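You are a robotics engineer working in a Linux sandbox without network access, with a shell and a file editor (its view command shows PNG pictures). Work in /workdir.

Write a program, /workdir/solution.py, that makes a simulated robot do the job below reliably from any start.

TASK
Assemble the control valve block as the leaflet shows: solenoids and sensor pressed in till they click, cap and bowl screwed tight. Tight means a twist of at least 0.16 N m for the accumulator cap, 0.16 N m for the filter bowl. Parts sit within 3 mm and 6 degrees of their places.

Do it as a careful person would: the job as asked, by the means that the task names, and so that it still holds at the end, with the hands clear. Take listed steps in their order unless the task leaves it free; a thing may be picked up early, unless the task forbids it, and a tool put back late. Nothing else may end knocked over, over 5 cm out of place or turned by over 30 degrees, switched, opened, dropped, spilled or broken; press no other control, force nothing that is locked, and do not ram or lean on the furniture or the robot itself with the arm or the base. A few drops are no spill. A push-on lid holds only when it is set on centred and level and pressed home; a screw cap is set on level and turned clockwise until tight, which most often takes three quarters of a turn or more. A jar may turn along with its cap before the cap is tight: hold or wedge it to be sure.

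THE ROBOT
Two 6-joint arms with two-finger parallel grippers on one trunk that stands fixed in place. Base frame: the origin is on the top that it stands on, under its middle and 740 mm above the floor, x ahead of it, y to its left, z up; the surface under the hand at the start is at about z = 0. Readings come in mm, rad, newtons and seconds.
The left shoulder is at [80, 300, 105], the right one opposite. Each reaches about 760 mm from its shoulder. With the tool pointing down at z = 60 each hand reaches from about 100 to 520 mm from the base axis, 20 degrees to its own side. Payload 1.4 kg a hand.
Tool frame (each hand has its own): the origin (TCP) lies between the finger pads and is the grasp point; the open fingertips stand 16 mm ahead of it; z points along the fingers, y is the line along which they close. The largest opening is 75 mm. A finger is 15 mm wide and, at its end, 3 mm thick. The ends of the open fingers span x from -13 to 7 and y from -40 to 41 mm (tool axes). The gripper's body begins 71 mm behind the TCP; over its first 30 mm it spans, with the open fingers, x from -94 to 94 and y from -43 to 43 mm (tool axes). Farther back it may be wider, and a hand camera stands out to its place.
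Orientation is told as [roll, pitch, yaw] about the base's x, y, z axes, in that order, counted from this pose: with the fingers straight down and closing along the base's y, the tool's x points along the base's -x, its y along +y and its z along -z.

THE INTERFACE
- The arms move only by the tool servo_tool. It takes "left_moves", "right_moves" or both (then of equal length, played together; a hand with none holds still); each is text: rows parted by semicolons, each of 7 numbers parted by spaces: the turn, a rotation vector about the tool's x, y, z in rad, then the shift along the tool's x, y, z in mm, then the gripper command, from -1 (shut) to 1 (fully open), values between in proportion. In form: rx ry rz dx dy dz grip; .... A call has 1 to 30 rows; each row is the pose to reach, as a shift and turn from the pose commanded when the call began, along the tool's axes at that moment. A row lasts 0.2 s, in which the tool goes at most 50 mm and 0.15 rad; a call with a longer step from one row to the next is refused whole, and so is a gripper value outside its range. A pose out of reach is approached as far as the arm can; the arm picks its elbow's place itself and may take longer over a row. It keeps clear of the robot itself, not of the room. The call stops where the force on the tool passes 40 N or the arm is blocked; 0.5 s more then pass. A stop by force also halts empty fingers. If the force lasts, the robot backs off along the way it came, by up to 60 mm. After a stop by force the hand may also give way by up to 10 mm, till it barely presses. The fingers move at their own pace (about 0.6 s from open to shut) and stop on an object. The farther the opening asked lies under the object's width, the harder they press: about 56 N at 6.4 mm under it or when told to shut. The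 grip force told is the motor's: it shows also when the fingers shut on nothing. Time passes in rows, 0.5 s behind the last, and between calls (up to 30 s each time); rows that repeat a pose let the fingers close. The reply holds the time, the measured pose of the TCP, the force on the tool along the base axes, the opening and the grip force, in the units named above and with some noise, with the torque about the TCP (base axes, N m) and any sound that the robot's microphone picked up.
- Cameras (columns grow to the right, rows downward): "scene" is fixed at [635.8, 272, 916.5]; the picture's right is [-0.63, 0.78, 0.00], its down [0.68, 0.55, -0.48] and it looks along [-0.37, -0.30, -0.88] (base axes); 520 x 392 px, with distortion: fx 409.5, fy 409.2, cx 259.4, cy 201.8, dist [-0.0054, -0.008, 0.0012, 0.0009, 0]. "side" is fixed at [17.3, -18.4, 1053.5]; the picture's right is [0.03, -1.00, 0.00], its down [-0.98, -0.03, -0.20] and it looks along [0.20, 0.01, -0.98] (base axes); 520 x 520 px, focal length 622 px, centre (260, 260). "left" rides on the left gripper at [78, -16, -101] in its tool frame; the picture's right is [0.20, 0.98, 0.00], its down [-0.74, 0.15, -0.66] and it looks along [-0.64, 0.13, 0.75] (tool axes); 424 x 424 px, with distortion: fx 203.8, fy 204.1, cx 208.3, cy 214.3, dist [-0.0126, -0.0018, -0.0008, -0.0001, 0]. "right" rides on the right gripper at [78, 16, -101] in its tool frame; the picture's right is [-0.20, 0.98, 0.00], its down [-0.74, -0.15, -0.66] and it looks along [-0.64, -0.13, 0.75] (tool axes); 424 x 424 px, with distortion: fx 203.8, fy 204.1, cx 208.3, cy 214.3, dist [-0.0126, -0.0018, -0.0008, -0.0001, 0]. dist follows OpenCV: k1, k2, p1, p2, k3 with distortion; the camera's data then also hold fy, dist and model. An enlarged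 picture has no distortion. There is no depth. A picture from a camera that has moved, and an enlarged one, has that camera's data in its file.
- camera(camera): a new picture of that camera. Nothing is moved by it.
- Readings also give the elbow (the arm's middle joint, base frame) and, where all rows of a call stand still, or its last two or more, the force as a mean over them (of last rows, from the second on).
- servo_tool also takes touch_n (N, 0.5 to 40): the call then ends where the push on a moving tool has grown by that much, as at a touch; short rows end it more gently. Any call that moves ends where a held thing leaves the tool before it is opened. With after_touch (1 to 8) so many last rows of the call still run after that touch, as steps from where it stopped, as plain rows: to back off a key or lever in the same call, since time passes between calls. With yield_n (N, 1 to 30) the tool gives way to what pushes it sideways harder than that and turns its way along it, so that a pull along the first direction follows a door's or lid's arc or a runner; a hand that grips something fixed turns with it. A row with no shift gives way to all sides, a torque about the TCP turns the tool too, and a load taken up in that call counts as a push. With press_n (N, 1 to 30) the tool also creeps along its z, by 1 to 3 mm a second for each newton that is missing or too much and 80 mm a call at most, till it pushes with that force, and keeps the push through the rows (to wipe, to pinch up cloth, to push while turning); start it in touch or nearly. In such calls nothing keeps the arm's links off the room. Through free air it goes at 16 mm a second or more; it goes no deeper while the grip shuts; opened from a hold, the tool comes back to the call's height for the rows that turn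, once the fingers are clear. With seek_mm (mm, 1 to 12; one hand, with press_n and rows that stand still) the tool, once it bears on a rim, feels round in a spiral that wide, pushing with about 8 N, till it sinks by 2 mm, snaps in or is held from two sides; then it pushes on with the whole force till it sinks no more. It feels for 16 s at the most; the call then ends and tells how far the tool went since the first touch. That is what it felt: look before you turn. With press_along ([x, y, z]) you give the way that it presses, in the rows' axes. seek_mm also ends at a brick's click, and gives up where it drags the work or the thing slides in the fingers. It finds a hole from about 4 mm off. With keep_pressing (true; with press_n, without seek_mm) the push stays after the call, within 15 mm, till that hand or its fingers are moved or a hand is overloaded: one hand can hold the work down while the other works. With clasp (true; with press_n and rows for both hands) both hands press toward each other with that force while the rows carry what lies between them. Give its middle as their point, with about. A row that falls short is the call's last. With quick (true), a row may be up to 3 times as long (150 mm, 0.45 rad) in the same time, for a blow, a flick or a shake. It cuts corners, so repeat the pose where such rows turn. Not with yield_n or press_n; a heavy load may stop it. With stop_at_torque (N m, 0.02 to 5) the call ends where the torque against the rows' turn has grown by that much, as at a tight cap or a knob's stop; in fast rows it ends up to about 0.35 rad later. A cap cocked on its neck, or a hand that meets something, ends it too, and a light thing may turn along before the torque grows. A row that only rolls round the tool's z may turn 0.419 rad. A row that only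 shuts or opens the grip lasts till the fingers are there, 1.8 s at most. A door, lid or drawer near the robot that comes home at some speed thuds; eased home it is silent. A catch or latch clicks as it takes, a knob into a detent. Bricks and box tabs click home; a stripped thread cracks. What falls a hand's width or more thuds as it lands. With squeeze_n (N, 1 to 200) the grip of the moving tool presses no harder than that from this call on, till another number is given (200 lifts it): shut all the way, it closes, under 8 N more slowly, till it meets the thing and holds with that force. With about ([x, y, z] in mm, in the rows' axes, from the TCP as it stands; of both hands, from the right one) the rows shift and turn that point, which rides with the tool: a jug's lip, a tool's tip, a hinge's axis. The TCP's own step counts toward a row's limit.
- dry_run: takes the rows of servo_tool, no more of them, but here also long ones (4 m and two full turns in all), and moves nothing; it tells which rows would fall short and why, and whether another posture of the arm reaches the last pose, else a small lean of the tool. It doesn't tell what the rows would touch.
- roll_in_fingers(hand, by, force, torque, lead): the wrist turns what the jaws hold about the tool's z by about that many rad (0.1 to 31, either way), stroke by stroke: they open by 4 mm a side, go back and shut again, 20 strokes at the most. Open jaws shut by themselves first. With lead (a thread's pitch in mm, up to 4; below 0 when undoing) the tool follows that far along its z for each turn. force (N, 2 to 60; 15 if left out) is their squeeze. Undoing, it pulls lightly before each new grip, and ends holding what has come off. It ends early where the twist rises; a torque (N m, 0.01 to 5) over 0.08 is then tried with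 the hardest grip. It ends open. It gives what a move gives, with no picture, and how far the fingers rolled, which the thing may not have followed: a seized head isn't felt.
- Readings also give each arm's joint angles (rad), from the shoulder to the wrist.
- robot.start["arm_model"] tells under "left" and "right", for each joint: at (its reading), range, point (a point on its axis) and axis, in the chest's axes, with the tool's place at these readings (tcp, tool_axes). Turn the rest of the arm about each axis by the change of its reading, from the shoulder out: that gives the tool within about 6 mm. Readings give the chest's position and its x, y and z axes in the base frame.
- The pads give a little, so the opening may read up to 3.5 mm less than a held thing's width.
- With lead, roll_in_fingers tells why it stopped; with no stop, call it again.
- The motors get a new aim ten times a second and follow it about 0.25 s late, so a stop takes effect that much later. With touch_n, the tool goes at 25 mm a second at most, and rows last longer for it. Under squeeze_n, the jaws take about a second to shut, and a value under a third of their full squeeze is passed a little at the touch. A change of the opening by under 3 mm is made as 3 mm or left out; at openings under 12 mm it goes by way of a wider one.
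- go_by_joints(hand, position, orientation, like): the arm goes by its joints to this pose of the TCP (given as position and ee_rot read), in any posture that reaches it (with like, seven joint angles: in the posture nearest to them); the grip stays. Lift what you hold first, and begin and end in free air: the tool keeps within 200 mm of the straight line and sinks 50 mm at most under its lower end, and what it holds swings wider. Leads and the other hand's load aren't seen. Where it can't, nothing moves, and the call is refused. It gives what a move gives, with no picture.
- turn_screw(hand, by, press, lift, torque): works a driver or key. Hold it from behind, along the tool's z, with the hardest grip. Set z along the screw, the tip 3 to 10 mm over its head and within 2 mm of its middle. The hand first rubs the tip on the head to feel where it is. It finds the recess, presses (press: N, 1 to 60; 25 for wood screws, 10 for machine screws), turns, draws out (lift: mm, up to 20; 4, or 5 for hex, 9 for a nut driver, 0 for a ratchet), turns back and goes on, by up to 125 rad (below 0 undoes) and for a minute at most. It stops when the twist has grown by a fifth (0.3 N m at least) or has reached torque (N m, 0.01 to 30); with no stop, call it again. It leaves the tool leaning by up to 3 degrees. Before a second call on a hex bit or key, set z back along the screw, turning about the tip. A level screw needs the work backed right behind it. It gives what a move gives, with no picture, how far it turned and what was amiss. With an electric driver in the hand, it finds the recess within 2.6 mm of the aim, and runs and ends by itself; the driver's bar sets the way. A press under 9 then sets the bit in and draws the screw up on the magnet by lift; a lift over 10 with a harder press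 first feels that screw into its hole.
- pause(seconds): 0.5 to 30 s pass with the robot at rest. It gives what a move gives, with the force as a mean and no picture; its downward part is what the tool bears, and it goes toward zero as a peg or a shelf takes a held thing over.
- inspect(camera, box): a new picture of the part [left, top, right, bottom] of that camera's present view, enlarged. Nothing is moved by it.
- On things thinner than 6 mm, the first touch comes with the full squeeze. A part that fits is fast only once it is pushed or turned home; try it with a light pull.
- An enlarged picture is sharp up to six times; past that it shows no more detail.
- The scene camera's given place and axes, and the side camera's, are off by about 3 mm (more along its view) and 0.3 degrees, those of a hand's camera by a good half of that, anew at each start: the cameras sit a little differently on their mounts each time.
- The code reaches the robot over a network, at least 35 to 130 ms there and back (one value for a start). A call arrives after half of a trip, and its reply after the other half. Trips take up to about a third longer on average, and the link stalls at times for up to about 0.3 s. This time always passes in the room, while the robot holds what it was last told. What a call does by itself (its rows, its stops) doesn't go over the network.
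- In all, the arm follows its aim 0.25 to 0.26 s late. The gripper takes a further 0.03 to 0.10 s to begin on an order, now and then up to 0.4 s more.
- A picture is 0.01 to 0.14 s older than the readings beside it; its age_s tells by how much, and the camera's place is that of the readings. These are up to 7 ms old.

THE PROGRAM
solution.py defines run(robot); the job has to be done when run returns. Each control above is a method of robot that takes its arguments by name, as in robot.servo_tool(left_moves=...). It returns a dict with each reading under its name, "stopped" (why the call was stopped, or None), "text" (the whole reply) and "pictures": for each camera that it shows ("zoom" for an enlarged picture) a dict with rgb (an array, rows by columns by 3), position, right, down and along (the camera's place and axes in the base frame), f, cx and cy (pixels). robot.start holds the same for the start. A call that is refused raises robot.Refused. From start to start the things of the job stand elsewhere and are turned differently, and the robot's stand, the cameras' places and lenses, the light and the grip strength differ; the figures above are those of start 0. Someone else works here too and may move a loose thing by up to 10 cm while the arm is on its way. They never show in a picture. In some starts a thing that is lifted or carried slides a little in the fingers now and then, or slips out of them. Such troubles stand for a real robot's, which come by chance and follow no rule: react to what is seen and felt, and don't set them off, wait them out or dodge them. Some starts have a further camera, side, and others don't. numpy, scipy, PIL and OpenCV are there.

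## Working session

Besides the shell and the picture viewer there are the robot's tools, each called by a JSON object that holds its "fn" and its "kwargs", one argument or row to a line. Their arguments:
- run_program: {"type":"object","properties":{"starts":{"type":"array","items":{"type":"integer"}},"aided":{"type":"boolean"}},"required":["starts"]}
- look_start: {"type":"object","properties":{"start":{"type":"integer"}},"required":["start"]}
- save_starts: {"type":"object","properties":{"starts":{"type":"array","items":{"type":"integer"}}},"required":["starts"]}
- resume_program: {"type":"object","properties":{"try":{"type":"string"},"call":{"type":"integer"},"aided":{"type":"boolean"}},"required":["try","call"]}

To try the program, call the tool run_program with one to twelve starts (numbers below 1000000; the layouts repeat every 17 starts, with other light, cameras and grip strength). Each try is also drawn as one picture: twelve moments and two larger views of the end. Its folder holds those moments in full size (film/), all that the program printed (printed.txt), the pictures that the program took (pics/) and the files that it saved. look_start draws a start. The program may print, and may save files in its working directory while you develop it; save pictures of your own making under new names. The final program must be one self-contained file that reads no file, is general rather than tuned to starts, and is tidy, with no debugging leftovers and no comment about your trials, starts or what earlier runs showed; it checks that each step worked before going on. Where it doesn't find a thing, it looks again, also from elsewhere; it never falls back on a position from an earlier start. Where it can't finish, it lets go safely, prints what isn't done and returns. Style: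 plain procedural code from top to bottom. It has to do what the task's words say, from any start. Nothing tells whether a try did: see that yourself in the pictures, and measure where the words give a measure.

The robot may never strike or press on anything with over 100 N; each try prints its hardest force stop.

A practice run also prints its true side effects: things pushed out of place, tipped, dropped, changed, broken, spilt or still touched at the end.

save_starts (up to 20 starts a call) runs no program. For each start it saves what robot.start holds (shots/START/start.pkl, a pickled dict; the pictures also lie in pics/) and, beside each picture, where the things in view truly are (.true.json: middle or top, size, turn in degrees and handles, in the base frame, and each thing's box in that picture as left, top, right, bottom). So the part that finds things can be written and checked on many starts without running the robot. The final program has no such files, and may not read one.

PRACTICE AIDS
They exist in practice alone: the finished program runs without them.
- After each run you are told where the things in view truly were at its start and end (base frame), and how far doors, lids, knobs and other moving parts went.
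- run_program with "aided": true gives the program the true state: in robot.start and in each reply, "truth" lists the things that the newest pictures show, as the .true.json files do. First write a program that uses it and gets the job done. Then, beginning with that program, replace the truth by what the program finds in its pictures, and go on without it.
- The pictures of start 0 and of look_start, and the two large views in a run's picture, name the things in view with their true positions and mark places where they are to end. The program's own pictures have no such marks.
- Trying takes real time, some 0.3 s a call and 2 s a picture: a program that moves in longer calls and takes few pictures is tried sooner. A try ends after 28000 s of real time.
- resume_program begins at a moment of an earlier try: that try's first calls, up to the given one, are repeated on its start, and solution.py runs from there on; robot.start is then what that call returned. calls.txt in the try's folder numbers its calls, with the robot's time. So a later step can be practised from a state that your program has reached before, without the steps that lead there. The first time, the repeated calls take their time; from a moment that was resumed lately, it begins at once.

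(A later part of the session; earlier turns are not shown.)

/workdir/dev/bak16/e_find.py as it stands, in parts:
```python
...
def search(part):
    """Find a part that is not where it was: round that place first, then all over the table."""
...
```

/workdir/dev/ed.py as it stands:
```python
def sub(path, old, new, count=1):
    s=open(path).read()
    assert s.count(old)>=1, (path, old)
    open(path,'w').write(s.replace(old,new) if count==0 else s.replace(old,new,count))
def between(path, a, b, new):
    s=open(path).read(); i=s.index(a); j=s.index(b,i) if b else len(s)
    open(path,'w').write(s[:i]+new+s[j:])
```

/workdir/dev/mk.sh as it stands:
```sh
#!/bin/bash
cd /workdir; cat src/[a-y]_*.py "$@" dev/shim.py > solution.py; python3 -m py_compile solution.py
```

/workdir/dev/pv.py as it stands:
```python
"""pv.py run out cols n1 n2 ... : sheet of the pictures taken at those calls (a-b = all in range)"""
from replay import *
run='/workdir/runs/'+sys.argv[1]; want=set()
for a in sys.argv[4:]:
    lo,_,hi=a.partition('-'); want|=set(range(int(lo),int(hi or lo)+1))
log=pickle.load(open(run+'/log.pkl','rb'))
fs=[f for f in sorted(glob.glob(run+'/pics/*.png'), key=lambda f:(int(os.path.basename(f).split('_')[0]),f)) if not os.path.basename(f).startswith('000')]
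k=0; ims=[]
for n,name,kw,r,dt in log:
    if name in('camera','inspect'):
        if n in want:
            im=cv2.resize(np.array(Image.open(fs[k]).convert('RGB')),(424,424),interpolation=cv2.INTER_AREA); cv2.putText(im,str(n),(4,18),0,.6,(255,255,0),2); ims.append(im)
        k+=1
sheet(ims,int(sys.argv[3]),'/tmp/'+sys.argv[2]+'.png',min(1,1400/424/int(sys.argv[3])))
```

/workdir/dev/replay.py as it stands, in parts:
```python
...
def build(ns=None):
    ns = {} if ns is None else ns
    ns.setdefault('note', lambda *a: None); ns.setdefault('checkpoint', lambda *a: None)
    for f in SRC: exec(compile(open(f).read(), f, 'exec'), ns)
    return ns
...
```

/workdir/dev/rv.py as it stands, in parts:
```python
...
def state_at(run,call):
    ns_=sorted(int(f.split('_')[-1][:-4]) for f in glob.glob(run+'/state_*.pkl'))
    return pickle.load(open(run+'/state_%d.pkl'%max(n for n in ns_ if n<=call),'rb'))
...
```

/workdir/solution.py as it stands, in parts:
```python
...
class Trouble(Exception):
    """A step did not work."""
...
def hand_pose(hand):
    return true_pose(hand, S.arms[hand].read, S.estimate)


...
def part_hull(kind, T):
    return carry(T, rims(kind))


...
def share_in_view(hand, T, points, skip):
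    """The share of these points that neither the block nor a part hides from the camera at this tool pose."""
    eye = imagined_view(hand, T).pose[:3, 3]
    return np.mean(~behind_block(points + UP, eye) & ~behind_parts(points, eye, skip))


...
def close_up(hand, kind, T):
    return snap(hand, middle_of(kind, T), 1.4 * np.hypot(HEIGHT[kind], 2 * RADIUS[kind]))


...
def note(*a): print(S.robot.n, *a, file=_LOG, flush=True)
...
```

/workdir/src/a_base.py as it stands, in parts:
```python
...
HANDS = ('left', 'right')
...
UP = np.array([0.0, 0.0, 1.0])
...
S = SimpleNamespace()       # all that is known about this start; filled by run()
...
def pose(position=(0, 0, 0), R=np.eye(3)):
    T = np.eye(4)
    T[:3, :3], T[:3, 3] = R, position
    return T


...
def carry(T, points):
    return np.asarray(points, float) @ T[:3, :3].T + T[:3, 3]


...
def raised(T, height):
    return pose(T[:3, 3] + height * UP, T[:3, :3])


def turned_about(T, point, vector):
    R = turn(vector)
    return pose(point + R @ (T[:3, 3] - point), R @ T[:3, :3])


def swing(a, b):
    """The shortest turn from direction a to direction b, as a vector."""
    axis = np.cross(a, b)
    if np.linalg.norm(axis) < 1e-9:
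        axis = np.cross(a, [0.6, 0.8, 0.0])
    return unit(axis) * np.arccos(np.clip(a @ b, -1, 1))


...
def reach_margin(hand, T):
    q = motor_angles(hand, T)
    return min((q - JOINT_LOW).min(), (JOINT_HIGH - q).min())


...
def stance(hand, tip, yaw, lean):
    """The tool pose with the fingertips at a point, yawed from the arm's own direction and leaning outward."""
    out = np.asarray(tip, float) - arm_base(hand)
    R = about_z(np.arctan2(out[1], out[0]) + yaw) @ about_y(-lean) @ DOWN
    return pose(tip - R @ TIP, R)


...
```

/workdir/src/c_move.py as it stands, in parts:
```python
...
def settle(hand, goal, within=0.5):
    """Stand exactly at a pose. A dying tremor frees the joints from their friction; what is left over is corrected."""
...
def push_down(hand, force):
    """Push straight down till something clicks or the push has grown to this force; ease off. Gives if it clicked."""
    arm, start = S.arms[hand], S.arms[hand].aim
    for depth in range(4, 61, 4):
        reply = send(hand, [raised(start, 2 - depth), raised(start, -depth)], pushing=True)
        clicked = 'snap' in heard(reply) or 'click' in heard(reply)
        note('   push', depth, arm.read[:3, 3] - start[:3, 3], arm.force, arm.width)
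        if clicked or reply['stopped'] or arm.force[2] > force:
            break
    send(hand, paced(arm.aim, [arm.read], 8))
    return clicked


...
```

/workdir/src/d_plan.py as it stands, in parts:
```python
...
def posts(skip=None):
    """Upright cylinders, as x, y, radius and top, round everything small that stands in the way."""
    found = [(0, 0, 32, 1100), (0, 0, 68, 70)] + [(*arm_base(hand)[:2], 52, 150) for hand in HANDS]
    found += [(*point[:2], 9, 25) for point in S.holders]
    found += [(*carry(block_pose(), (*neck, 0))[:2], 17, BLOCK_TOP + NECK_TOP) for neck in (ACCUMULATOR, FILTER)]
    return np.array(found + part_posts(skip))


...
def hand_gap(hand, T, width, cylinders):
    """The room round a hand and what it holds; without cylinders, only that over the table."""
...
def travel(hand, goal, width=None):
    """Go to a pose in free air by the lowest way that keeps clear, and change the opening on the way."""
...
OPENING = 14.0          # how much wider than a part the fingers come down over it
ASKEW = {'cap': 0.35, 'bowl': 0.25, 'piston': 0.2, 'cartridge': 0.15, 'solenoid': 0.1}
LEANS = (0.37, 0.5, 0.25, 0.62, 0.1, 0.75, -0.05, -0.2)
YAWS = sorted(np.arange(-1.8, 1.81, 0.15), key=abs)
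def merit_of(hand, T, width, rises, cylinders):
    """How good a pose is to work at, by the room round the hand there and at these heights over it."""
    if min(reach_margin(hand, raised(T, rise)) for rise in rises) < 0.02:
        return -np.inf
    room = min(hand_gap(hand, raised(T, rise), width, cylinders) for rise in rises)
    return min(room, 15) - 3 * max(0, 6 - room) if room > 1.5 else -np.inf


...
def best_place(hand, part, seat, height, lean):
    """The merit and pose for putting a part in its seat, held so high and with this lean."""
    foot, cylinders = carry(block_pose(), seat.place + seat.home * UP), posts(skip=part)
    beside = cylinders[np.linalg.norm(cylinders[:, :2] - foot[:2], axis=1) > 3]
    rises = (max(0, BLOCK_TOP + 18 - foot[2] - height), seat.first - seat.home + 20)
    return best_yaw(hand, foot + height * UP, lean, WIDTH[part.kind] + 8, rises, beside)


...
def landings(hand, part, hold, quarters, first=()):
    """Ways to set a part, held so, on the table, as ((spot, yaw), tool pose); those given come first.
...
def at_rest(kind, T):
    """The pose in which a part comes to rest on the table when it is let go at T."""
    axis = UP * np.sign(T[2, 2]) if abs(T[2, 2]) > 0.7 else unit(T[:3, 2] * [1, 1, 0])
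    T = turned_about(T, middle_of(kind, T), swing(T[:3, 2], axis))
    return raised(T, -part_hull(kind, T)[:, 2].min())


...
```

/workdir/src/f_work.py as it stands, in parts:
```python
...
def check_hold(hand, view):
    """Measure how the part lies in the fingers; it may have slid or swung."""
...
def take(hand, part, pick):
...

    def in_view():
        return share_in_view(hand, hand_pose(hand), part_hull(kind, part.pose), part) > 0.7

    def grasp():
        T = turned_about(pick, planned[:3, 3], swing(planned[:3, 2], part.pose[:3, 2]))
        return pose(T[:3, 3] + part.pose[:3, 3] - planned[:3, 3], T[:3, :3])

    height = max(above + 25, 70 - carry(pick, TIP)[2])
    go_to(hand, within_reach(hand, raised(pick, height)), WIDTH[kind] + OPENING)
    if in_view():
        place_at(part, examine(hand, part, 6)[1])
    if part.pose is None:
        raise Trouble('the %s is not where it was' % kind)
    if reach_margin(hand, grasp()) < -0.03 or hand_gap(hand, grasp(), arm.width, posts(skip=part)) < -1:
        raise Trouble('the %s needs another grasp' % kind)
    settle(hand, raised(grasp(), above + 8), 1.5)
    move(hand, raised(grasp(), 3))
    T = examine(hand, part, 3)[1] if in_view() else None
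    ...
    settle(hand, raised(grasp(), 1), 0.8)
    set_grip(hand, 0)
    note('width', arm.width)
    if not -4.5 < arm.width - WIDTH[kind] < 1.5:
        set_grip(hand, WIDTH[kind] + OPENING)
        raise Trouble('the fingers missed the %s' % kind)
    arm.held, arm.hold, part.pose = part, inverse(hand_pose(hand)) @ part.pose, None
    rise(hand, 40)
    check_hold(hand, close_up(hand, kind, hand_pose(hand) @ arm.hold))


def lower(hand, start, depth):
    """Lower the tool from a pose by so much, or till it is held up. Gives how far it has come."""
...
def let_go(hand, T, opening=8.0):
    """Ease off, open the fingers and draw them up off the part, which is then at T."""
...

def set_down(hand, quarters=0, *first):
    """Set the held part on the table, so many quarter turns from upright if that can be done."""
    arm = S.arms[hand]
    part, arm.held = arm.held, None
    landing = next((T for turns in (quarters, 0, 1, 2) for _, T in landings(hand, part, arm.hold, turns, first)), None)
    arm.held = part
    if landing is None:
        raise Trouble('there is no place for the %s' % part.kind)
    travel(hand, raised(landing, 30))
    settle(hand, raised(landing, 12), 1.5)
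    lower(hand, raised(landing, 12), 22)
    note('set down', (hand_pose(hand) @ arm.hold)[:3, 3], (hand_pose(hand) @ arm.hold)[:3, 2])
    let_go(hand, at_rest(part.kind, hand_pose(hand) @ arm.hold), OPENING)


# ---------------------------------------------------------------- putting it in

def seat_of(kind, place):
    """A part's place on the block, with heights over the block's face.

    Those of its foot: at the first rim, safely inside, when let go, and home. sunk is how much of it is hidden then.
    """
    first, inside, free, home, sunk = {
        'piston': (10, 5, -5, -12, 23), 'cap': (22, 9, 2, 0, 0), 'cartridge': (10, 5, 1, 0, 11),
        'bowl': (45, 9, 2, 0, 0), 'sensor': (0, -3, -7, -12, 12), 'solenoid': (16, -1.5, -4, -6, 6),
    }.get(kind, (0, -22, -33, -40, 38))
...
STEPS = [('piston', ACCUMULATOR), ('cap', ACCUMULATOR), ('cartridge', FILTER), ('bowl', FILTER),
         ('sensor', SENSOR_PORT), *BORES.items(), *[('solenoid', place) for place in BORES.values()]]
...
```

```bash
cd /workdir; grep -vE "lower|settle" runs/018_start8/notes.txt | cut -c1-190 | head -120
```

```text
13 search sensor [390. -40.  20.] 135 6
13    candidate sensor merit 0.22 [382.   -59.93  34.  ] [0. 0. 1.]
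16 shift sensor merit 0.35 [ 6.  -1.5  0. ]
17 measure sensor moved [ 0.31  0.31 -0.09] at [388.31 -61.11  33.91] [ 0. -0.  1.] share 0.36 83
17    other [388.76 -54.9   22.81] [-0.21  0.09  0.97] share 0.91 215
17 TROUBLE the sensor cannot be reached
21 shift sensor merit 0.40 [ 1.5 -1.5  0. ]
22 measure sensor moved [-0.49  0.52 -0.23] at [389.77 -55.89  22.58] [-0.21  0.09  0.97] share 0.90 222
22 ===== sensor right [0.65 0.64 1.31 1.12 1.74 0.61] []
28 width 16.5
30 hold change [-13.53  -0.07   3.46] [  0.56 -17.14   0.11] share 0.31 41 w 16.5
33 hold change [ 0.08 -0.34 -0.28] [-1.88 -0.39 -0.09] share 0.88 99 w 16.5
33 regard [ 0.16 -0.78  0.39 -0.02  0.07 -0.11]
36 hold change [-0.57 -0.21 -0.21] [ 0.41 -0.28  0.03] share 0.86 94 w 16.5
36 regard [ 0.32 -0.29  0.03 -0.02 -0.01  0.  ]
43 level -7.9 
44    push 4 [ 0.61  0.17 -2.56] [2.2 1.3 3.9] 16.5
45    push 8 [ 0.61  0.27 -2.86] [1.2 0.9 5. ] 16.5
46    push 12 [ 0.61  0.17 -3.06] [1.2 1.3 6.2] 16.5
47    push 16 [ 0.51  0.77 -3.46] [2.8 1.3 8.9] 16.5
48    push 20 [ 0.71  0.57 -3.56] [3.  0.9 9.8] 16.5
49    push 24 [ 0.31  0.57 -3.86] [ 1.6  0.3 12.2] 16.5
50    push 28 [-0.19  0.77 -4.06] [ 1.4  0.4 11.9] 16.5
51    !! None False heard: snap 16.5 [ 3.3  0.3 13.1]
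51    push 32 [ 0.01  1.17 -5.16] [ 3.3  0.3 13.1] 16.5
57 seat sensor [-0.03 -0.    1.02] [-0.37  0.24] share 0.83 186
60 shift green merit 0.58 [-1.5  0.   0. ]
61 measure green moved [ 1.78 -0.43 -1.08] at [409.28 198.19  26.92] [ 0. -0.  1.] share 0.82 209
61 ===== green left [ 0.26  0.21  1.89  0.69  1.46 -0.3 ] []
63 shift green merit 0.62 [-1.5  0.   0. ]
64 measure green moved [ 1.45 -0.61 -0.15] at [409.23 197.58  26.76] [ 0. -0.  1.] share 0.77 201
68 shift green merit 0.55 [-1.5  1.5  0. ]
69 measure green moved [ 2.11 -0.92 -1.71] at [409.85 198.16  25.05] [ 0. -0.  1.] share 0.65 174
69    other [410.24 197.98  24.65] [ 0.01 -0.01  1.  ] share 0.66 177
72 width 6.8
74 hold change [-2.5  -0.29  0.27] [-0.29 -4.99  0.09] share 0.69 116 w 6.8
77 hold change [ 0.08  0.24 -0.48] [-0.19  0.08  0.06] share 0.63 106 w 6.8
77 regard [-0.57 -0.12  0.03  0.08  0.02 -0.06]
80 hold change [0.08 0.1  0.39] [ 0.08  0.19 -0.02] share 0.62 104 w 6.8
80 regard [0.39 0.44 0.08 0.04 0.02 0.1 ]
92 level -25.3 
97 seat green [ 0.06 -0.15 -0.46] [ 0.2  -0.08] share 0.90 63
100 shift solenoid merit 0.55 [1.5 0.  0. ]
101 measure solenoid moved [-0.63 -0.37 -0.02] at [163.87 -47.76  26.48] [-0. -0.  1.] share 0.78 213
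101 ===== solenoid left [1.28 0.22 1.95 0.61 1.57 0.  ] []
104 shift solenoid merit 0.54 [ 0.  -1.5  0. ]
105 measure solenoid moved [-0.26  0.06 -0.65] at [163.61 -49.2   25.83] [-0. -0.  1.] share 0.71 183
105    other [163.55 -49.06  26.05] [-0.  0.  1.] share 0.71 183
108 shift solenoid merit 0.54 [1.5 0.  0. ]
109 measure solenoid moved [-1.4  -0.53  0.4 ] at [163.71 -49.73  26.23] [-0. -0.  1.] share 0.64 171
109    other [163.71 -49.73  26.24] [-0.  0.  1.] share 0.64 171
111 width 27.3
113 hold change [ 0.16  0.32 -0.11] [-1.23  0.23  0.48] share 0.71 122 w 27.3
116 hold change [ 0.83 -0.71 -0.23] [ 0.08  0.63 -0.05] share 0.77 131 w 27.3
116 regard [-0.01  0.47  0.06  0.01  0.05  0.09]
120 hold change [-0.15 -0.14 -0.04] [ 0.04 -0.04 -0.02] share 0.76 130 w 27.3
120 regard [ 0.32  0.39  0.34 -0.    0.01  0.12]
130 level -5.7 
131    push 4 [ 0.36 -0.44  2.84] [-0.3 -0.8  3.1] 27.3
132    push 8 [ 0.26 -0.44  2.54] [0.3 0.2 6.8] 27.3
133    push 12 [ 0.06 -0.94  2.14] [-0.6  1.4 10.8] 27.3
134    push 16 [ 0.36 -0.34  2.14] [-0.9  0.7 11.1] 27.3
135    push 20 [ 0.06 -0.14  1.74] [-1.2  2.9 11.6] 27.3
136    !! None False heard: snap 27.5 [-2.5  3.1 11.3]
136    push 24 [ 0.56 -0.94  0.44] [-2.5  3.1 11.3] 27.5
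142 seat solenoid [ 0.61 -0.66 -0.43] [-0.36  0.11] share 0.68 163
```

```bash
cd /workdir; cat > dev/t16.py <<'E'
from rv import *
ns=build(globals())
run='../runs/018_start8'
vars(S).update(state_at(run,19))
part=[p for p in S.parts if p.kind=='sensor'][0]; print(part.pose)
seat=seat_of(*STEPS[4])
for hand in HANDS:
  for lean in np.arange(-.3,.8,.1):
    row=[]
    tip=carry(part.pose,23*UP)
    for yaw in np.arange(-1.8,1.81,.3):
        T=turned_about(stance(hand,tip,yaw,lean),tip,swing(UP,part.pose[:3,2]))
        m=min(reach_margin(hand,raised(T,r)) for r in (0,25,50)); g=min(hand_gap(hand,raised(T,r),32,posts(part)) for r in (0,25,50))
        row.append('%5.1f%s'%(g,' ' if m>.02 else 'x'))
    print(hand[0],'%4.1f'%lean,''.join(row),best_place(hand,part,seat,23,lean)[0])
E
cd dev; python3 t16.py; python3 pv.py 018_start8 a 3 21 29 30 68 69 74
```

```text
[[  0.98   0.02  -0.21 393.46]
 [  0.     1.     0.09 -56.88]
 [  0.21  -0.09   0.97   1.41]
 [  0.     0.     0.     1.  ]]
l -0.3 -27.7 -26.3 -24.1x-19.6x-15.6x-10.8x -8.9x -2.9x  3.5x  2.8x  0.3x -5.6 -11.0  -inf
l -0.2 -23.9 -22.6 -20.6x-21.9x-19.6x-11.3x -9.8x -5.0x  1.7x  2.7x -2.9  -7.6 -12.4  -inf
l -0.1 -20.6 -21.6 -19.9 -18.4x-19.5x-14.4x-10.6x -7.1x -0.7x  2.1x -3.9  -9.5 -13.3  -inf
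l  0.0 -20.4 -21.2 -19.5 -22.2 -19.8 -18.7 -14.3  -9.4  -4.0  -1.7  -5.8 -11.4 -13.9  -inf
l  0.1 -18.6 -21.2 -20.3 -18.6 -19.2 -21.6 -17.0 -15.5 -10.6  -8.9  -7.9 -13.1 -14.7  -inf
l  0.2 -19.2 -19.5 -20.1 -21.6 -20.4 -18.9 -16.2 -17.3 -15.7 -15.6 -12.8 -16.9 -16.3  -inf
l  0.3 -17.3 -20.4 -20.9 -19.9 -18.8 -21.5 -18.8 -16.1 -19.2 -19.8 -16.6 -19.3 -17.0  -inf
l  0.4 -15.4 -21.6 -19.8 -19.4 -21.3 -19.8 -18.8 -17.6 -19.3 -15.5 -14.6 -19.4 -18.5  14.292428952145201
l  0.5 -13.8 -21.5 -20.9 -19.9 -20.6 -20.8 -19.9 -17.3 -20.4 -19.7 -16.2 -21.1 -20.1x 13.34586420648441
l  0.6 -10.8x-15.6 -16.9 -18.8 -19.4 -22.0 -25.5 -18.5 -20.6 -16.4 -16.9 -21.2 -21.0x 12.436809544720111
l  0.7  -8.1x-11.0 -12.3 -19.5 -19.8 -24.7 -26.7 -24.0 -20.7 -18.6 -19.8 -22.3 -21.2x 11.119851689289366
r -0.3 -11.0  -9.5  -3.6   3.0x  2.9x  1.1x -4.9x-10.5x-13.1x-19.2x-25.0x-28.2 -27.7  10.95
r -0.2 -11.6 -10.0  -5.8   0.9x  2.8x -2.0x -6.9x-12.0x-13.0x-18.4x-22.7 -24.3 -23.8  10.95
r -0.1 -15.6 -10.8  -7.8  -1.5   2.2  -3.7x -8.9x-13.3x-13.4 -17.1 -20.3 -21.2 -21.5  12.299999999999997
r  0.0 -19.8 -14.5 -10.3  -4.2  -2.0  -5.1 -10.8 -13.9 -13.7 -20.9 -20.3 -20.2 -21.0  14.549999999999997
r  0.1 -20.6 -17.1 -15.7 -10.6  -9.3  -7.2 -12.6 -14.7 -17.3 -18.6 -19.1 -20.8 -19.7  14.549999999999997
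r  0.2 -19.9 -17.5 -17.6 -15.2 -16.1 -12.1 -16.8 -16.3 -19.8 -21.0 -20.4 -19.3 -19.8  14.999999999999996
r  0.3 -20.4 -19.8 -15.0 -20.1 -20.8 -15.5 -20.3 -17.9 -20.1 -18.3 -19.8 -20.6 -20.2  14.999999999999996
r  0.4 -20.8x-18.7 -18.1 -19.4 -15.7 -13.9 -19.0 -18.6 -20.1 -21.3 -20.0 -18.3 -18.8  14.7424289521452
r  0.5 -19.6x-19.9 -17.8 -21.1 -19.9 -15.2 -22.1 -20.1 -20.0 -19.3 -21.5 -20.0 -19.6  14.24586420648441
r  0.6 -21.7x-21.1 -25.5 -21.5 -16.7 -16.9 -20.7 -20.8 -20.5 -20.8 -19.0 -18.9 -16.0  13.78680954472011
r  0.7 -22.0x-24.9 -26.5 -21.6 -17.7 -19.7 -23.1 -21.7 -19.4 -21.9 -20.2 -19.3 -13.1x 13.369851689289359
```

```bash
cd /workdir; cat > dev/t16.py <<'E'
from rv import *
ns=build(globals())
run='../runs/018_start8'
vars(S).update(state_at(run,19))
part=[p for p in S.parts if p.kind=='sensor'][0]
allparts=list(S.parts)
for label,parts,follow_,h in (('no bowl',[p for p in allparts if not p.fitted],1,23),('bowl, hand upright',allparts,0,23),('bowl, hand upright, higher',allparts,0,27)):
 print(label); S.parts=parts
 for hand in ('right',):
  for lean in np.arange(-.2,.5,.1):
    row=[]
    tip=carry(part.pose,h*UP)
    for yaw in np.arange(-1.8,1.81,.3):
        T=turned_about(stance(hand,tip,yaw,lean),tip,follow_*swing(UP,part.pose[:3,2]))
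        m=min(reach_margin(hand,raised(T,r)) for r in (0,25,50)); g=min(hand_gap(hand,raised(T,r),32,posts(part)) for r in (0,25,50))
        row.append('%5.1f%s'%(g,' ' if m>.02 else 'x'))
    print(hand[0],'%4.1f'%lean,''.join(row))
E
cd dev; python3 t16.py
```

```text
no bowl
r -0.2 -11.6 -10.0  -5.8   0.9x  2.8x -2.0x -6.9x-12.0x-13.0x-18.0x-22.7 -24.3 -23.8 
r -0.1 -12.0 -10.8  -7.8  -1.5   2.2  -3.7x -8.9x-13.3x-13.4 -15.2 -20.3 -20.6 -21.5 
r  0.0 -12.9 -11.7  -9.8  -3.8  -0.2  -5.1 -10.8 -13.9 -13.7 -15.2 -16.9 -20.2 -20.9 
r  0.1 -14.1 -13.0 -11.5  -6.0  -3.3  -7.2 -12.6 -14.7 -14.3 -13.3 -16.9 -19.7 -19.7 
r  0.2 -15.4 -14.4 -13.0  -8.0  -6.3  -9.2 -14.3 -15.8 -15.2 -14.1 -16.8 -18.2 -17.4 
r  0.3 -16.9 -16.0 -14.6  -9.9  -8.5 -11.0 -15.8 -17.1 -16.3 -15.1 -16.5 -16.1 -15.2 
r  0.4 -18.7x-17.9 -16.5 -11.6 -10.8 -12.7 -17.2 -18.6 -17.7 -15.9 -14.6 -14.2 -13.2 
bowl, hand upright
r -0.2  -8.0  -5.9  -1.5x  3.0x  3.6x  1.7x -2.4x -6.5x -8.5x-12.4x-18.4x-21.7 -21.8 
r -0.1  -8.7  -6.7  -2.6x  3.0x  4.2x  1.7x -4.0x -7.1x -9.1x-18.0x-18.8x-20.5 -19.5 
r  0.0 -12.8  -7.3  -4.7   1.5   4.8x -0.3x -6.1x -8.1x-12.1x-18.2 -18.2 -19.1 -20.6 
r  0.1 -18.9  -8.4  -6.8  -0.9   3.3  -2.6  -7.9  -9.1 -18.2 -18.3 -17.4 -21.5 -20.6 
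r  0.2 -19.4 -11.9  -8.9  -3.2   0.0  -4.8  -8.9 -11.2 -19.9 -17.3 -17.2 -21.4 -20.3 
r  0.3 -19.6x-16.5 -13.7  -9.7  -6.1  -9.7 -13.7 -15.8 -19.7 -17.0 -17.9 -19.9 -20.2x
r  0.4 -19.1x-18.9 -17.0 -15.8 -11.5 -16.1 -17.0 -18.4 -19.1 -16.9 -17.9 -18.1 -18.9x
bowl, hand upright, higher
r -0.2  -8.9  -5.9  -2.3x  2.2x  6.1x  0.8x -3.3x -6.9x -9.4x-12.6x-17.0x-21.8 -21.5 
r -0.1  -9.6  -7.0  -2.9x  2.2x  6.1x  0.8x -4.1x -7.9x -9.9x-16.9x-18.4x-19.8 -20.4 
r  0.0 -13.4  -8.2  -4.2   0.7x  5.7x -1.2x -5.5x -8.9x-12.3x-17.3x-18.5 -19.7 -19.9 
r  0.1 -18.5  -9.3  -5.6  -1.7   3.4  -3.5  -6.8  -9.9 -17.6 -17.9 -17.3 -21.7 -21.5 
r  0.2 -19.6 -12.4  -7.3  -4.0  -0.4  -5.0  -8.1 -11.1 -20.7 -17.1 -18.1 -20.6 -19.5 
r  0.3 -20.3x-16.8  -9.9  -9.9  -7.0  -9.9  -9.9 -15.4 -20.0 -17.1 -18.7 -18.5 -21.1x
r  0.4 -19.0x-19.1 -13.2 -13.1 -12.2 -13.1 -14.0 -18.1 -18.7 -17.8 -17.3 -17.3 -18.4x
```

View /tmp/a.png

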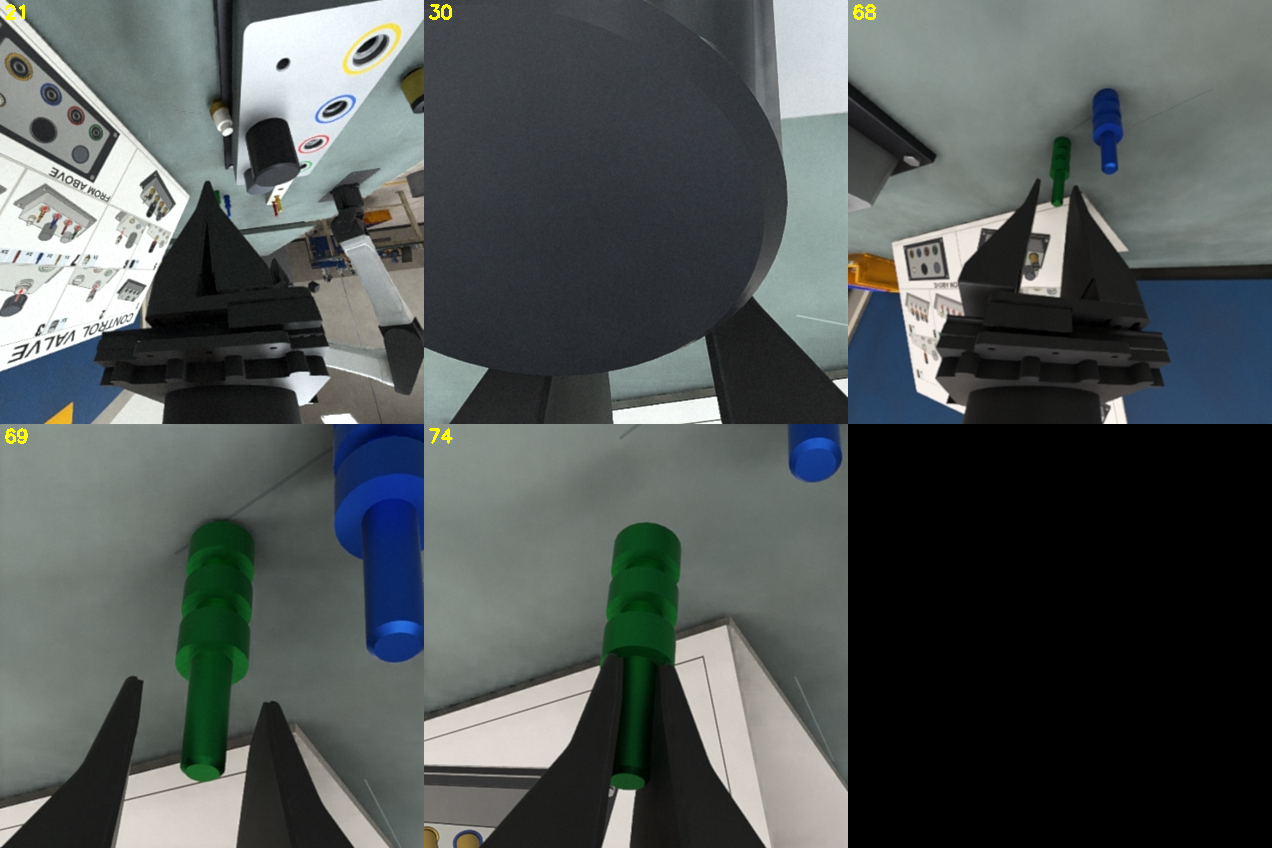

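```bash
cd /workdir; PYTHONPATH=dev python3 - <<'E'
from ed import *
p='src/d_plan.py'
sub(p,"0.75, -0.05, -0.2)","0.75, 0.0, -0.1, -0.2)")
sub(p,"if room > 1.5 else","if room > 0.5 else")
sub('src/c_move.py',"range(4, 61, 4)","range(4, 81, 4)")
p='src/f_work.py'
sub(p,"""    def in_view():
        return share_in_view(hand, hand_pose(hand), part_hull(kind, part.pose), part) > 0.7
""","""    def in_view(T):
        return share_in_view(hand, hand_pose(hand), part_hull(kind, T), part) > 0.7
""")
sub(p,"if in_view()","if in_view(part.pose)",0)
sub(p,"""    check_hold(hand, close_up(hand, kind, hand_pose(hand) @ arm.hold))
""","""    if in_view(hand_pose(hand) @ arm.hold):
        check_hold(hand, close_up(hand, kind, hand_pose(hand) @ arm.hold))
""")
between(p,"def set_down(","# ---------------------------------------------------------------- putting",'''def set_down(hand, quarters=0, *first):
    """Set the held part on the table, so many quarter turns from upright if that can be done."""
    arm, part = S.arms[hand], S.arms[hand].held

    def choose(first):
        arm.held = None
        found = next((each for turns in (quarters, 0, 1, 2) for each in landings(hand, part, arm.hold, turns, first)), None)
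        arm.held = part
        if found is None:
            raise Trouble('there is no place for the %s' % part.kind)
        return found

    way, landing = choose(first)
    travel(hand, raised(landing, 30))
    check_hold(hand, close_up(hand, part.kind, hand_pose(hand) @ arm.hold))
    same, landing = choose([way])
    if same[0] is not way[0]:
        travel(hand, raised(landing, 30))
    settle(hand, raised(landing, 12), 1.5)
    lower(hand, raised(landing, 12), 22)
    note('set down', (hand_pose(hand) @ arm.hold)[:3, 3], (hand_pose(hand) @ arm.hold)[:3, 2])
    let_go(hand, at_rest(part.kind, hand_pose(hand) @ arm.hold), OPENING)


''')
E
dev/mk.sh; cat dev/fake.py | head -30; python3 -m pyflakes solution.py
```

```text
"""Kinematic stand-in for the robot: checks that a program runs and keeps the row limits."""
import pickle,sys,json,numpy as np
sys.path.insert(0,'/workdir')
import solution as m
from scipy.spatial.transform import Rotation as Rot
class R:
    class Refused(Exception): pass
    def __init__(s,i):
        s.start=pickle.load(open(f'/workdir/shots/{i}/start.pkl','rb')); s.r=dict(s.start); s.start['truth']=json.load(open(f'/workdir/shots/{i}/pics/000_side.true.json'))['things']; s.rows=0; s.calls=0
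    def servo_tool(s,**kw):
        for h in ('left','right'):
            if h+'_moves' in kw:
                rows=np.array([[float(x) for x in r.split()] for r in kw[h+'_moves'].split(';')]); assert len(rows)<=30
                T=m.pose(s.r[h+'_position'],Rot.from_euler('xyz',s.r[h+'_ee_rot']).as_matrix()@m.DOWN); P=T
                for r in rows:
                    N=T@m.pose(r[3:6],m.turn(r[:3])); d=m.difference(N,P); P=N
                    assert np.linalg.norm(d[:3])<=50 and np.linalg.norm(d[3:])<=.15,d
                s.r[h+'_position']=P[:3,3]; s.r[h+'_ee_rot']=Rot.from_matrix(P[:3,:3]@m.DOWN).as_euler('xyz'); s.rows+=len(rows); s.calls+=1
        return s.r
    def camera(s,camera): return s.start
r=R(int(sys.argv[1])); m._run(r); print(r.rows,r.calls)
python3.13: No module named pyflakes
```

{"fn": "run_program", "kwargs": {
  "starts": [18,21,23,28]
}}

```text
start 18: the program ran to its end; ended at 1128 s after 820 calls; force stops 0; side effects: none; picture: runs/019_start18/film.png
truly, at the start (base frame, mm): green valve spool middle [392.0, 228.0, 28.0], turned 86.0 degrees; red valve spool middle [260.0, 275.0, 32.0], turned -90.0 degrees; blue valve spool middle [181.0, -50.0, 28.0], turned 37.0 degrees; yellow valve spool middle [260.0, 235.0, 32.0], turned -90.0 degrees; accumulator piston middle [440.0, -107.0, 17.0], turned -96.0 degrees; filter cartridge middle [477.0, 26.0, 23.0], turned 7.0 degrees; shift solenoid middle [131.0, -43.0, 27.0], turned 178.0 degrees; shift solenoid middle [186.0, 6.0, 27.0], turned -8.0 degrees; shift solenoid middle [300.0, -247.0, 27.0], turned 148.0 degrees; shift solenoid middle [431.0, -25.0, 27.0], turned 94.0 degrees; accumulator cap middle [154.0, 283.0, 14.0], turned 144.0 degrees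; filter bowl middle [126.0, 19.0, 26.0], turned 81.0 degrees; pressure sensor middle [167.0, -238.0, 22.0], turned 153.0 degrees; small seal bin middle [653.0, -470.0, 38.0], turned -91.0 degrees; leaflet middle [639.0, 20.0, 133.0], turned -99.0 degrees; small plug box middle [635.0, -600.0, 24.0], turned -90.0 degrees
truly, at the end (base frame, mm): green valve spool middle [278.0, 31.0, 44.0], turned 48.0 degrees; red valve spool middle [278.0, -23.0, 44.0], turned -154.0 degrees; blue valve spool middle [278.0, -77.0, 44.0], turned -15.0 degrees; yellow valve spool middle [278.0, -131.0, 44.0], turned -152.0 degrees; accumulator piston middle [340.0, 25.0, 61.0], turned -73.0 degrees; filter cartridge middle [340.0, -58.0, 79.0], turned 9.0 degrees; shift solenoid middle [278.0, -23.0, 77.0], turned 162.0 degrees; shift solenoid middle [278.0, 31.0, 77.0], turned 8.0 degrees; shift solenoid middle [278.0, -131.0, 77.0], turned -160.0 degrees; shift solenoid middle [278.0, -77.0, 77.0], turned 62.0 degrees; accumulator cap middle [340.0, 25.0, 70.0], turned 155.0 degrees; filter bowl middle [340.0, -58.0, 82.0], turned 114.0 degrees; pressure sensor middle [340.0, -132.0, 66.0], turned 86.0 degrees; small seal box middle [635.0, -470.0, 24.0], turned -92.0 degrees; small plug box middle [635.0, -600.0, 24.0], turned -90.0 degrees; small seal bin middle [653.0, -470.0, 38.0], turned -91.0 degrees
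All parts are fitted.

start 21: the program ran to its end; ended at 1525 s after 975 calls; force stops 0; side effects: none; picture: runs/019_start21/film.png
truly, at the start (base frame, mm): green valve spool middle [170.0, 249.0, 28.0], turned 70.0 degrees; red valve spool middle [260.0, 275.0, 32.0], turned -90.0 degrees; blue valve spool middle [155.0, -32.0, 28.0], turned 36.0 degrees; yellow valve spool middle [260.0, 235.0, 32.0], turned -90.0 degrees; accumulator piston middle [442.0, 199.0, 17.0], turned 94.0 degrees; filter cartridge middle [247.0, 341.0, 23.0], turned -48.0 degrees; shift solenoid middle [222.0, -175.0, 27.0], turned -9.0 degrees; shift solenoid middle [481.0, -278.0, 27.0], turned -169.0 degrees; shift solenoid middle [408.0, -387.0, 27.0], turned -29.0 degrees; shift solenoid middle [450.0, -94.0, 27.0], turned -9.0 degrees; accumulator cap middle [185.0, 23.0, 14.0], turned -153.0 degrees; filter bowl middle [449.0, 321.0, 26.0], turned 167.0 degrees; pressure sensor middle [242.0, -353.0, 22.0], turned -98.0 degrees; small seal box middle [635.0, -470.0, 24.0], turned -92.0 degrees; small seal bin middle [653.0, -470.0, 38.0], turned -91.0 degrees; leaflet middle [609.0, 28.0, 133.0], turned -88.0 degrees
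truly, at the end (base frame, mm): green valve spool middle [278.0, 31.0, 44.0], turned 113.0 degrees; red valve spool middle [278.0, -23.0, 44.0], turned -148.0 degrees; blue valve spool middle [278.0, -77.0, 44.0], turned 58.0 degrees; yellow valve spool middle [278.0, -131.0, 44.0], turned -145.0 degrees; accumulator piston middle [340.0, 25.0, 61.0], turned 64.0 degrees; filter cartridge middle [340.0, -58.0, 79.0], turned -165.0 degrees; shift solenoid middle [278.0, 31.0, 77.0], turned 45.0 degrees; shift solenoid middle [278.0, -77.0, 77.0], turned -118.0 degrees; shift solenoid middle [278.0, -131.0, 77.0], turned 48.0 degrees; shift solenoid middle [278.0, -23.0, 77.0], turned 29.0 degrees; accumulator cap middle [340.0, 25.0, 70.0], turned -172.0 degrees; filter bowl middle [340.0, -58.0, 82.0], turned 97.0 degrees; pressure sensor middle [340.0, -132.0, 66.0], turned -24.0 degrees; small seal box middle [635.0, -470.0, 24.0], turned -92.0 degrees; small plug box middle [635.0, -600.0, 24.0], turned -90.0 degrees; small seal bin middle [653.0, -470.0, 38.0], turned -91.0 degrees
Trouble: the solenoid is not where it was
All parts are fitted.

start 23: the program ran to its end; ended at 791 s after 513 calls; force stops 0; side effects: none; picture: runs/019_start23/film.png
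truly, at the start (base frame, mm): green valve spool middle [373.0, -29.0, 28.0], turned 106.0 degrees; red valve spool middle [210.0, 225.0, 32.0], turned -90.0 degrees; blue valve spool middle [154.0, 59.0, 28.0], turned 123.0 degrees; yellow valve spool middle [210.0, 185.0, 32.0], turned -90.0 degrees; accumulator piston middle [382.0, -189.0, 17.0], turned -16.0 degrees; filter cartridge middle [356.0, 70.0, 23.0], turned 48.0 degrees; shift solenoid middle [213.0, -439.0, 27.0], turned 33.0 degrees; shift solenoid middle [372.0, -107.0, 27.0], turned 106.0 degrees; shift solenoid middle [70.0, -131.0, 27.0], turned 172.0 degrees; shift solenoid middle [223.0, -310.0, 27.0], turned -68.0 degrees; accumulator cap middle [92.0, 79.0, 14.0], turned -29.0 degrees; filter bowl middle [350.0, 185.0, 26.0], turned -160.0 degrees; pressure sensor middle [127.0, -250.0, 22.0], turned 3.0 degrees; leaflet middle [563.0, -163.0, 133.0], turned -105.0 degrees; small seal box middle [585.0, -520.0, 24.0], turned -92.0 degrees; small seal bin middle [603.0, -520.0, 38.0], turned -91.0 degrees
truly, at the end (base frame, mm): green valve spool middle [373.0, -29.0, 28.0], turned 106.0 degrees; red valve spool middle [210.0, 225.0, 32.0], turned -90.0 degrees; blue valve spool middle [154.0, 59.0, 28.0], turned 123.0 degrees; yellow valve spool middle [210.0, 185.0, 32.0], turned -90.0 degrees; accumulator piston middle [290.0, -25.0, 61.0], turned 20.0 degrees; filter cartridge middle [290.0, -108.0, 79.0], turned 53.0 degrees; shift solenoid middle [213.0, -439.0, 27.0], turned 33.0 degrees; shift solenoid middle [372.0, -107.0, 27.0], turned 106.0 degrees; shift solenoid middle [70.0, -131.0, 27.0], turned 172.0 degrees; shift solenoid middle [223.0, -310.0, 27.0], turned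 -68.0 degrees; accumulator cap middle [290.0, -25.0, 70.0], turned 74.0 degrees; filter bowl middle [290.0, -108.0, 82.0], turned 159.0 degrees; pressure sensor middle [127.0, -250.0, 22.0], turned 3.0 degrees; small seal box middle [585.0, -520.0, 24.0], turned -92.0 degrees; small seal bin middle [603.0, -520.0, 38.0], turned -91.0 degrees; small plug box middle [585.0, -650.0, 24.0], turned -90.0 degrees
Trouble: the piston is not where it was
Trouble: there is no clear way for the right hand
Trouble: there is no clear way for the right hand
Trouble: there is no clear way for the right hand
Trouble: there is no clear way for the right hand
Trouble: there is no clear way for the right hand
Trouble: there is no clear way for the right hand
Not done: sensor, green, red, blue, yellow, solenoid, solenoid, solenoid, solenoid

start 28: the program ran to its end; ended at 1200 s after 804 calls; force stops 0; side effects: none; picture: runs/019_start28/film.png
truly, at the start (base frame, mm): green valve spool middle [195.0, 185.0, 28.0], turned -131.0 degrees; red valve spool middle [260.0, 575.0, 32.0], turned -90.0 degrees; blue valve spool middle [182.0, 335.0, 28.0], turned -13.0 degrees; yellow valve spool middle [260.0, 535.0, 32.0], turned -90.0 degrees; accumulator piston middle [116.0, 417.0, 17.0], turned 49.0 degrees; filter cartridge middle [447.0, 515.0, 23.0], turned -128.0 degrees; shift solenoid middle [285.0, -125.0, 27.0], turned 164.0 degrees; shift solenoid middle [402.0, -43.0, 27.0], turned 59.0 degrees; shift solenoid middle [256.0, -31.0, 27.0], turned -164.0 degrees; shift solenoid middle [281.0, 37.0, 27.0], turned -56.0 degrees; accumulator cap middle [127.0, 185.0, 14.0], turned -120.0 degrees; filter bowl middle [453.0, 382.0, 26.0],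 turned -97.0 degrees; pressure sensor middle [207.0, 54.0, 22.0], turned -157.0 degrees; leaflet middle [626.0, 251.0, 133.0], turned -87.0 degrees; small plug box middle [635.0, -300.0, 24.0], turned -90.0 degrees; small plug bin middle [653.0, -300.0, 38.0], turned -89.0 degrees
truly, at the end (base frame, mm): green valve spool middle [278.0, 331.0, 44.0], turned -108.0 degrees; red valve spool middle [278.0, 277.0, 44.0], turned -148.0 degrees; blue valve spool middle [278.0, 223.0, 44.0], turned -57.0 degrees; yellow valve spool middle [278.0, 169.0, 44.0], turned -172.0 degrees; accumulator piston middle [340.0, 325.0, 61.0], turned 40.0 degrees; filter cartridge middle [340.0, 242.0, 79.0], turned -168.0 degrees; shift solenoid middle [278.0, 169.0, 77.0], turned 153.0 degrees; shift solenoid middle [278.0, 223.0, 77.0], turned 160.0 degrees; shift solenoid middle [278.0, 277.0, 77.0], turned -43.0 degrees; shift solenoid middle [278.0, 331.0, 77.0], turned -6.0 degrees; accumulator cap middle [340.0, 325.0, 70.0], turned -89.0 degrees; filter bowl middle [340.0, 242.0, 82.0], turned -94.0 degrees; pressure sensor middle [340.0, 168.0, 66.0], turned -109.0 degrees; leaflet middle [626.0, 251.0, 133.0], turned -87.0 degrees; small plug box middle [635.0, -300.0, 24.0], turned -90.0 degrees
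All parts are fitted.
```

```bash
cd /workdir; for s in 18 21 23 28; do echo == $s; grep -E "TROUBLE|search|candidate|stray|STALL|FEEL|!!|spotted sensor" runs/019_start$s/notes.txt | cut -c1-150; done; tail -12 runs/019_start23/notes.txt | cut -c1-170
cat > dev/st.py <<'E'
import re,sys,glob,numpy as np
for f in sorted(glob.glob('/workdir/runs/%s*/notes.txt'%sys.argv[1])):
    print('==',f.split('/')[3])
    for l in open(f):
        if 'hold change' in l:
            a,b=[np.array(x.split(),float) for x in re.findall(r'\[(.*?)\]',l)[:2]]; sh=float(re.search(r'share (\S+)',l).group(1))
            if np.abs(a).max()>1.8 or np.abs(b).max()>2.5 or sh<.58: print(l.strip()[:110])
        if ' seat ' in l and 'cap' not in l and 'bowl' not in l:
            a=np.array(re.findall(r'\[(.*?)\]',l)[0].split(),float); sh=float(re.search(r'share (\S+)',l).group(1))
            if np.abs(a).max()>1.2 or sh<.6: print(l.strip()[:110])
        if ' measure ' in l and float(re.search(r'share (\S+)',l).group(1))<.6: print(l.strip()[:150])
        if 'spotted' in l and float(l.split()[-1])<.3: print(l.strip())
E
python3 dev/st.py 019
```

```text
== 18
52    spotted sensor [ 163.   -239.23    0.  ] 0.44
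478    !! None False heard: snap 16.4 [-3.1 -2.2 17.2]
678    !! None False heard: snap 27.4 [-1.6  2.3 13.6]
722    !! None False heard: snap 27.4 [-1.8 -4.1 14.4]
768    !! None False heard: snap 27.5 [-7.  -9.3 21.1]
813    !! None False heard: snap 27.4 [-3.2 -1.6 16.6]
== 21
52    spotted sensor [ 241.   -349.89    0.  ] 0.48
480    !! None False heard: snap 16.5 [-4.8 -2.8 17.2]
514 level -11.6 FEEL
555 level -11.6 FEEL
558 level -11.9 STALL
570 level -11.8 FEEL
573 level -12.2 STALL
587 level -11.6 FEEL
673 level -19.8 FEEL
676 level -20.8 STALL
691 level -20.9 FEEL
694 level -21.7 STALL
708 level -20.3 FEEL
711 level -20.9 STALL
726 level -20.1 FEEL
729 level -20.5 STALL
747 level -19.4 FEEL
750 level -20.0 STALL
765 level -21.7 FEEL
814    !! None False heard: snap 27.3 [-1.9 -2.8 13. ]
826 TROUBLE the solenoid is not where it was
839 search solenoid [447.72 -91.54  25.79] 135 5
839    candidate solenoid merit 0.60 [ 415.   -140.59   26.5 ] [0. 0. 1.]
876    !! None False heard: snap 27.3 [-2.7 -3.2 12.4]
920    !! None False heard: snap 27.5 [-0.8 -1.3  7.6]
968    !! None False heard: snap 27.3 [-3.4 -3.2 17.9]
== 23
57    spotted sensor [ 130.   -249.69    0.  ] 0.42
64 TROUBLE the piston is not where it was
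76 search piston [ 384.05 -188.28   16.63] 135 5
76    candidate piston merit 0.48 [ 385.  -189.3   17. ] [0. 0. 1.]
475 TROUBLE there is no clear way for the right hand
482 TROUBLE there is no clear way for the right hand
489 TROUBLE there is no clear way for the right hand
496 TROUBLE there is no clear way for the right hand
503 TROUBLE there is no clear way for the right hand
510 TROUBLE there is no clear way for the right hand
== 28
46    spotted sensor [205.    53.53   0.  ] 0.47
74 level 8.5 FEEL
463    !! None False heard: snap 16.4 [-3.9  0.9 16.5]
662    !! None False heard: snap 27.4 [-3.5 -0.4 16. ]
706    !! None False heard: snap 27.4 [-1.6 -1.6 16.1]
750    !! None False heard: snap 27.4 [-2.2 -1.  15.6]
797    !! None False heard: snap 27.5 [-2.7  3.2 17.7]
494 shift sensor merit 0.37 [0. 0. 0.]
495 measure sensor moved [ 0.16 -0.1   0.2 ] at [ 130.18 -250.38   22.31] [0. 0. 1.] share 0.87 213
495 ===== sensor right [ 0.25 -0.48  2.56  1.15  1.52  0.53] []
496 TROUBLE there is no clear way for the right hand
501 shift sensor merit 0.36 [-1.5  0.   0. ]
502 measure sensor moved [1.08 0.25 0.18] at [ 129.76 -250.13   22.49] [0.   0.01 1.  ] share 0.88 216
502 ===== sensor right [ 0.25 -0.48  2.56  1.16  1.53  0.53] []
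503 TROUBLE there is no clear way for the right hand
508 shift sensor merit 0.37 [1.5 0.  0. ]
509 measure sensor moved [-1.15  0.02  0.18] at [ 130.11 -250.12   22.67] [0.   0.01 1.  ] share 0.89 216
509 ===== sensor right [ 0.25 -0.48  2.56  1.16  1.53  0.53] []
510 TROUBLE there is no clear way for the right hand
== 019_start18
262 hold change [ 0.05  0.14 -1.06] [-0.26  3.91  0.12] share 0.66 113 w 26.5
== 019_start21
63 measure piston moved [ 1.1  -0.06 -0.26] at [438.91 202.22  16.49] [-0. -0.  1.] share 0.57 145
259 hold change [-1.86 -0.65  1.59] [ 0.5  -0.64 -0.19] share 0.71 119 w 26.7
534 measure red moved [ 0.16 -0.22  0.52] at [257.08 276.37  30.3 ] [0. 0. 1.] share 0.59 152
539 hold change [-2.48  0.18  4.06] [-0.69 -4.94  0.23] share 0.61 107 w 6.7
542 hold change [-0.23  0.41 -0.28] [ 0.02  0.15 -0.01] share 0.57 100 w 6.7
614 hold change [-1.58 -0.63  2.1 ] [ 0.74 -5.13 -0.25] share 0.64 120 w 6.7
649 measure yellow moved [-2.37 -0.07  0.07] at [257.58 235.46  30.46] [ 0. -0.  1.] share 0.59 154
653 hold change [ 0.21  0.21 -0.29] [ 0.12  0.13 -0.05] share 0.57 95 w 6.7
656 hold change [ 2.09 -0.47  1.48] [ 0.5   5.41 -0.22] share 0.59 105 w 6.7
661 hold change [-0.35  0.68  0.23] [ 0.22 -0.24 -0.11] share 0.57 101 w 6.7
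681 hold change [ 0.46 -0.37 -0.01] [ 0.01 -0.29 -0.01] share 0.56 103 w 6.7
698 hold change [-0.21  0.36 -0.45] [-0.04  0.16  0.02] share 0.57 102 w 6.7
735 hold change [-0.02  0.08 -0.46] [-0.01  0.3   0.01] share 0.57 103 w 6.7
826 measure solenoid moved [0. 0. 0.] at [447.72 -91.54  25.79] [-0. -0.  1.] share 0.00 0
893 measure solenoid moved [ 0.71 -0.63 -0.42] at [ 479.81 -276.28   27.35] [-0.01  0.    1.  ] share 0.57 152
== 019_start23
64 measure piston moved [ 2.59  0.45 -3.31] at [ 385.14 -187.83   13.32] [0. 0. 1.] share 0.46 117
82 measure piston moved [-0.57 -0.01 -0.11] at [ 385.48 -187.77   16.37] [0. 0. 1.] share 0.56 143
131 hold change [0.13 0.29 1.53] [-0.08 -3.21  0.04] share 0.91 103 w 38.1
274 measure cartridge moved [-0.93 -0.09  2.19] at [356.16  69.55  24.28] [-0. -0.  1.] share 0.50 135
321 hold change [ 1.38 -0.03  3.9 ] [ 0.06  0.1  -0.02] share 0.94 137 w 44.2
== 019_start28
285 hold change [ 3.49 -0.23  2.06] [ 0.1   3.01 -0.05] share 0.97 145 w 44.3
446 hold change [1.08 0.02 2.79] [-0.49  0.52  0.2 ] share 0.91 129 w 16.4
518 measure red moved [ 0.81  1.3  -0.18] at [259.11 575.57  31.9 ] [0. 0. 1.] share 0.49 124
525 hold change [-2.12  0.66  2.88] [-0.37 -5.05  0.12] share 0.64 115 w 6.7
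563 hold change [0.72 0.08 1.86] [ 0.06  0.01 -0.02] share 0.70 140 w 6.7
602 hold change [1.12 0.2  2.18] [-0.03  0.03  0.01] share 0.68 126 w 6.7
```

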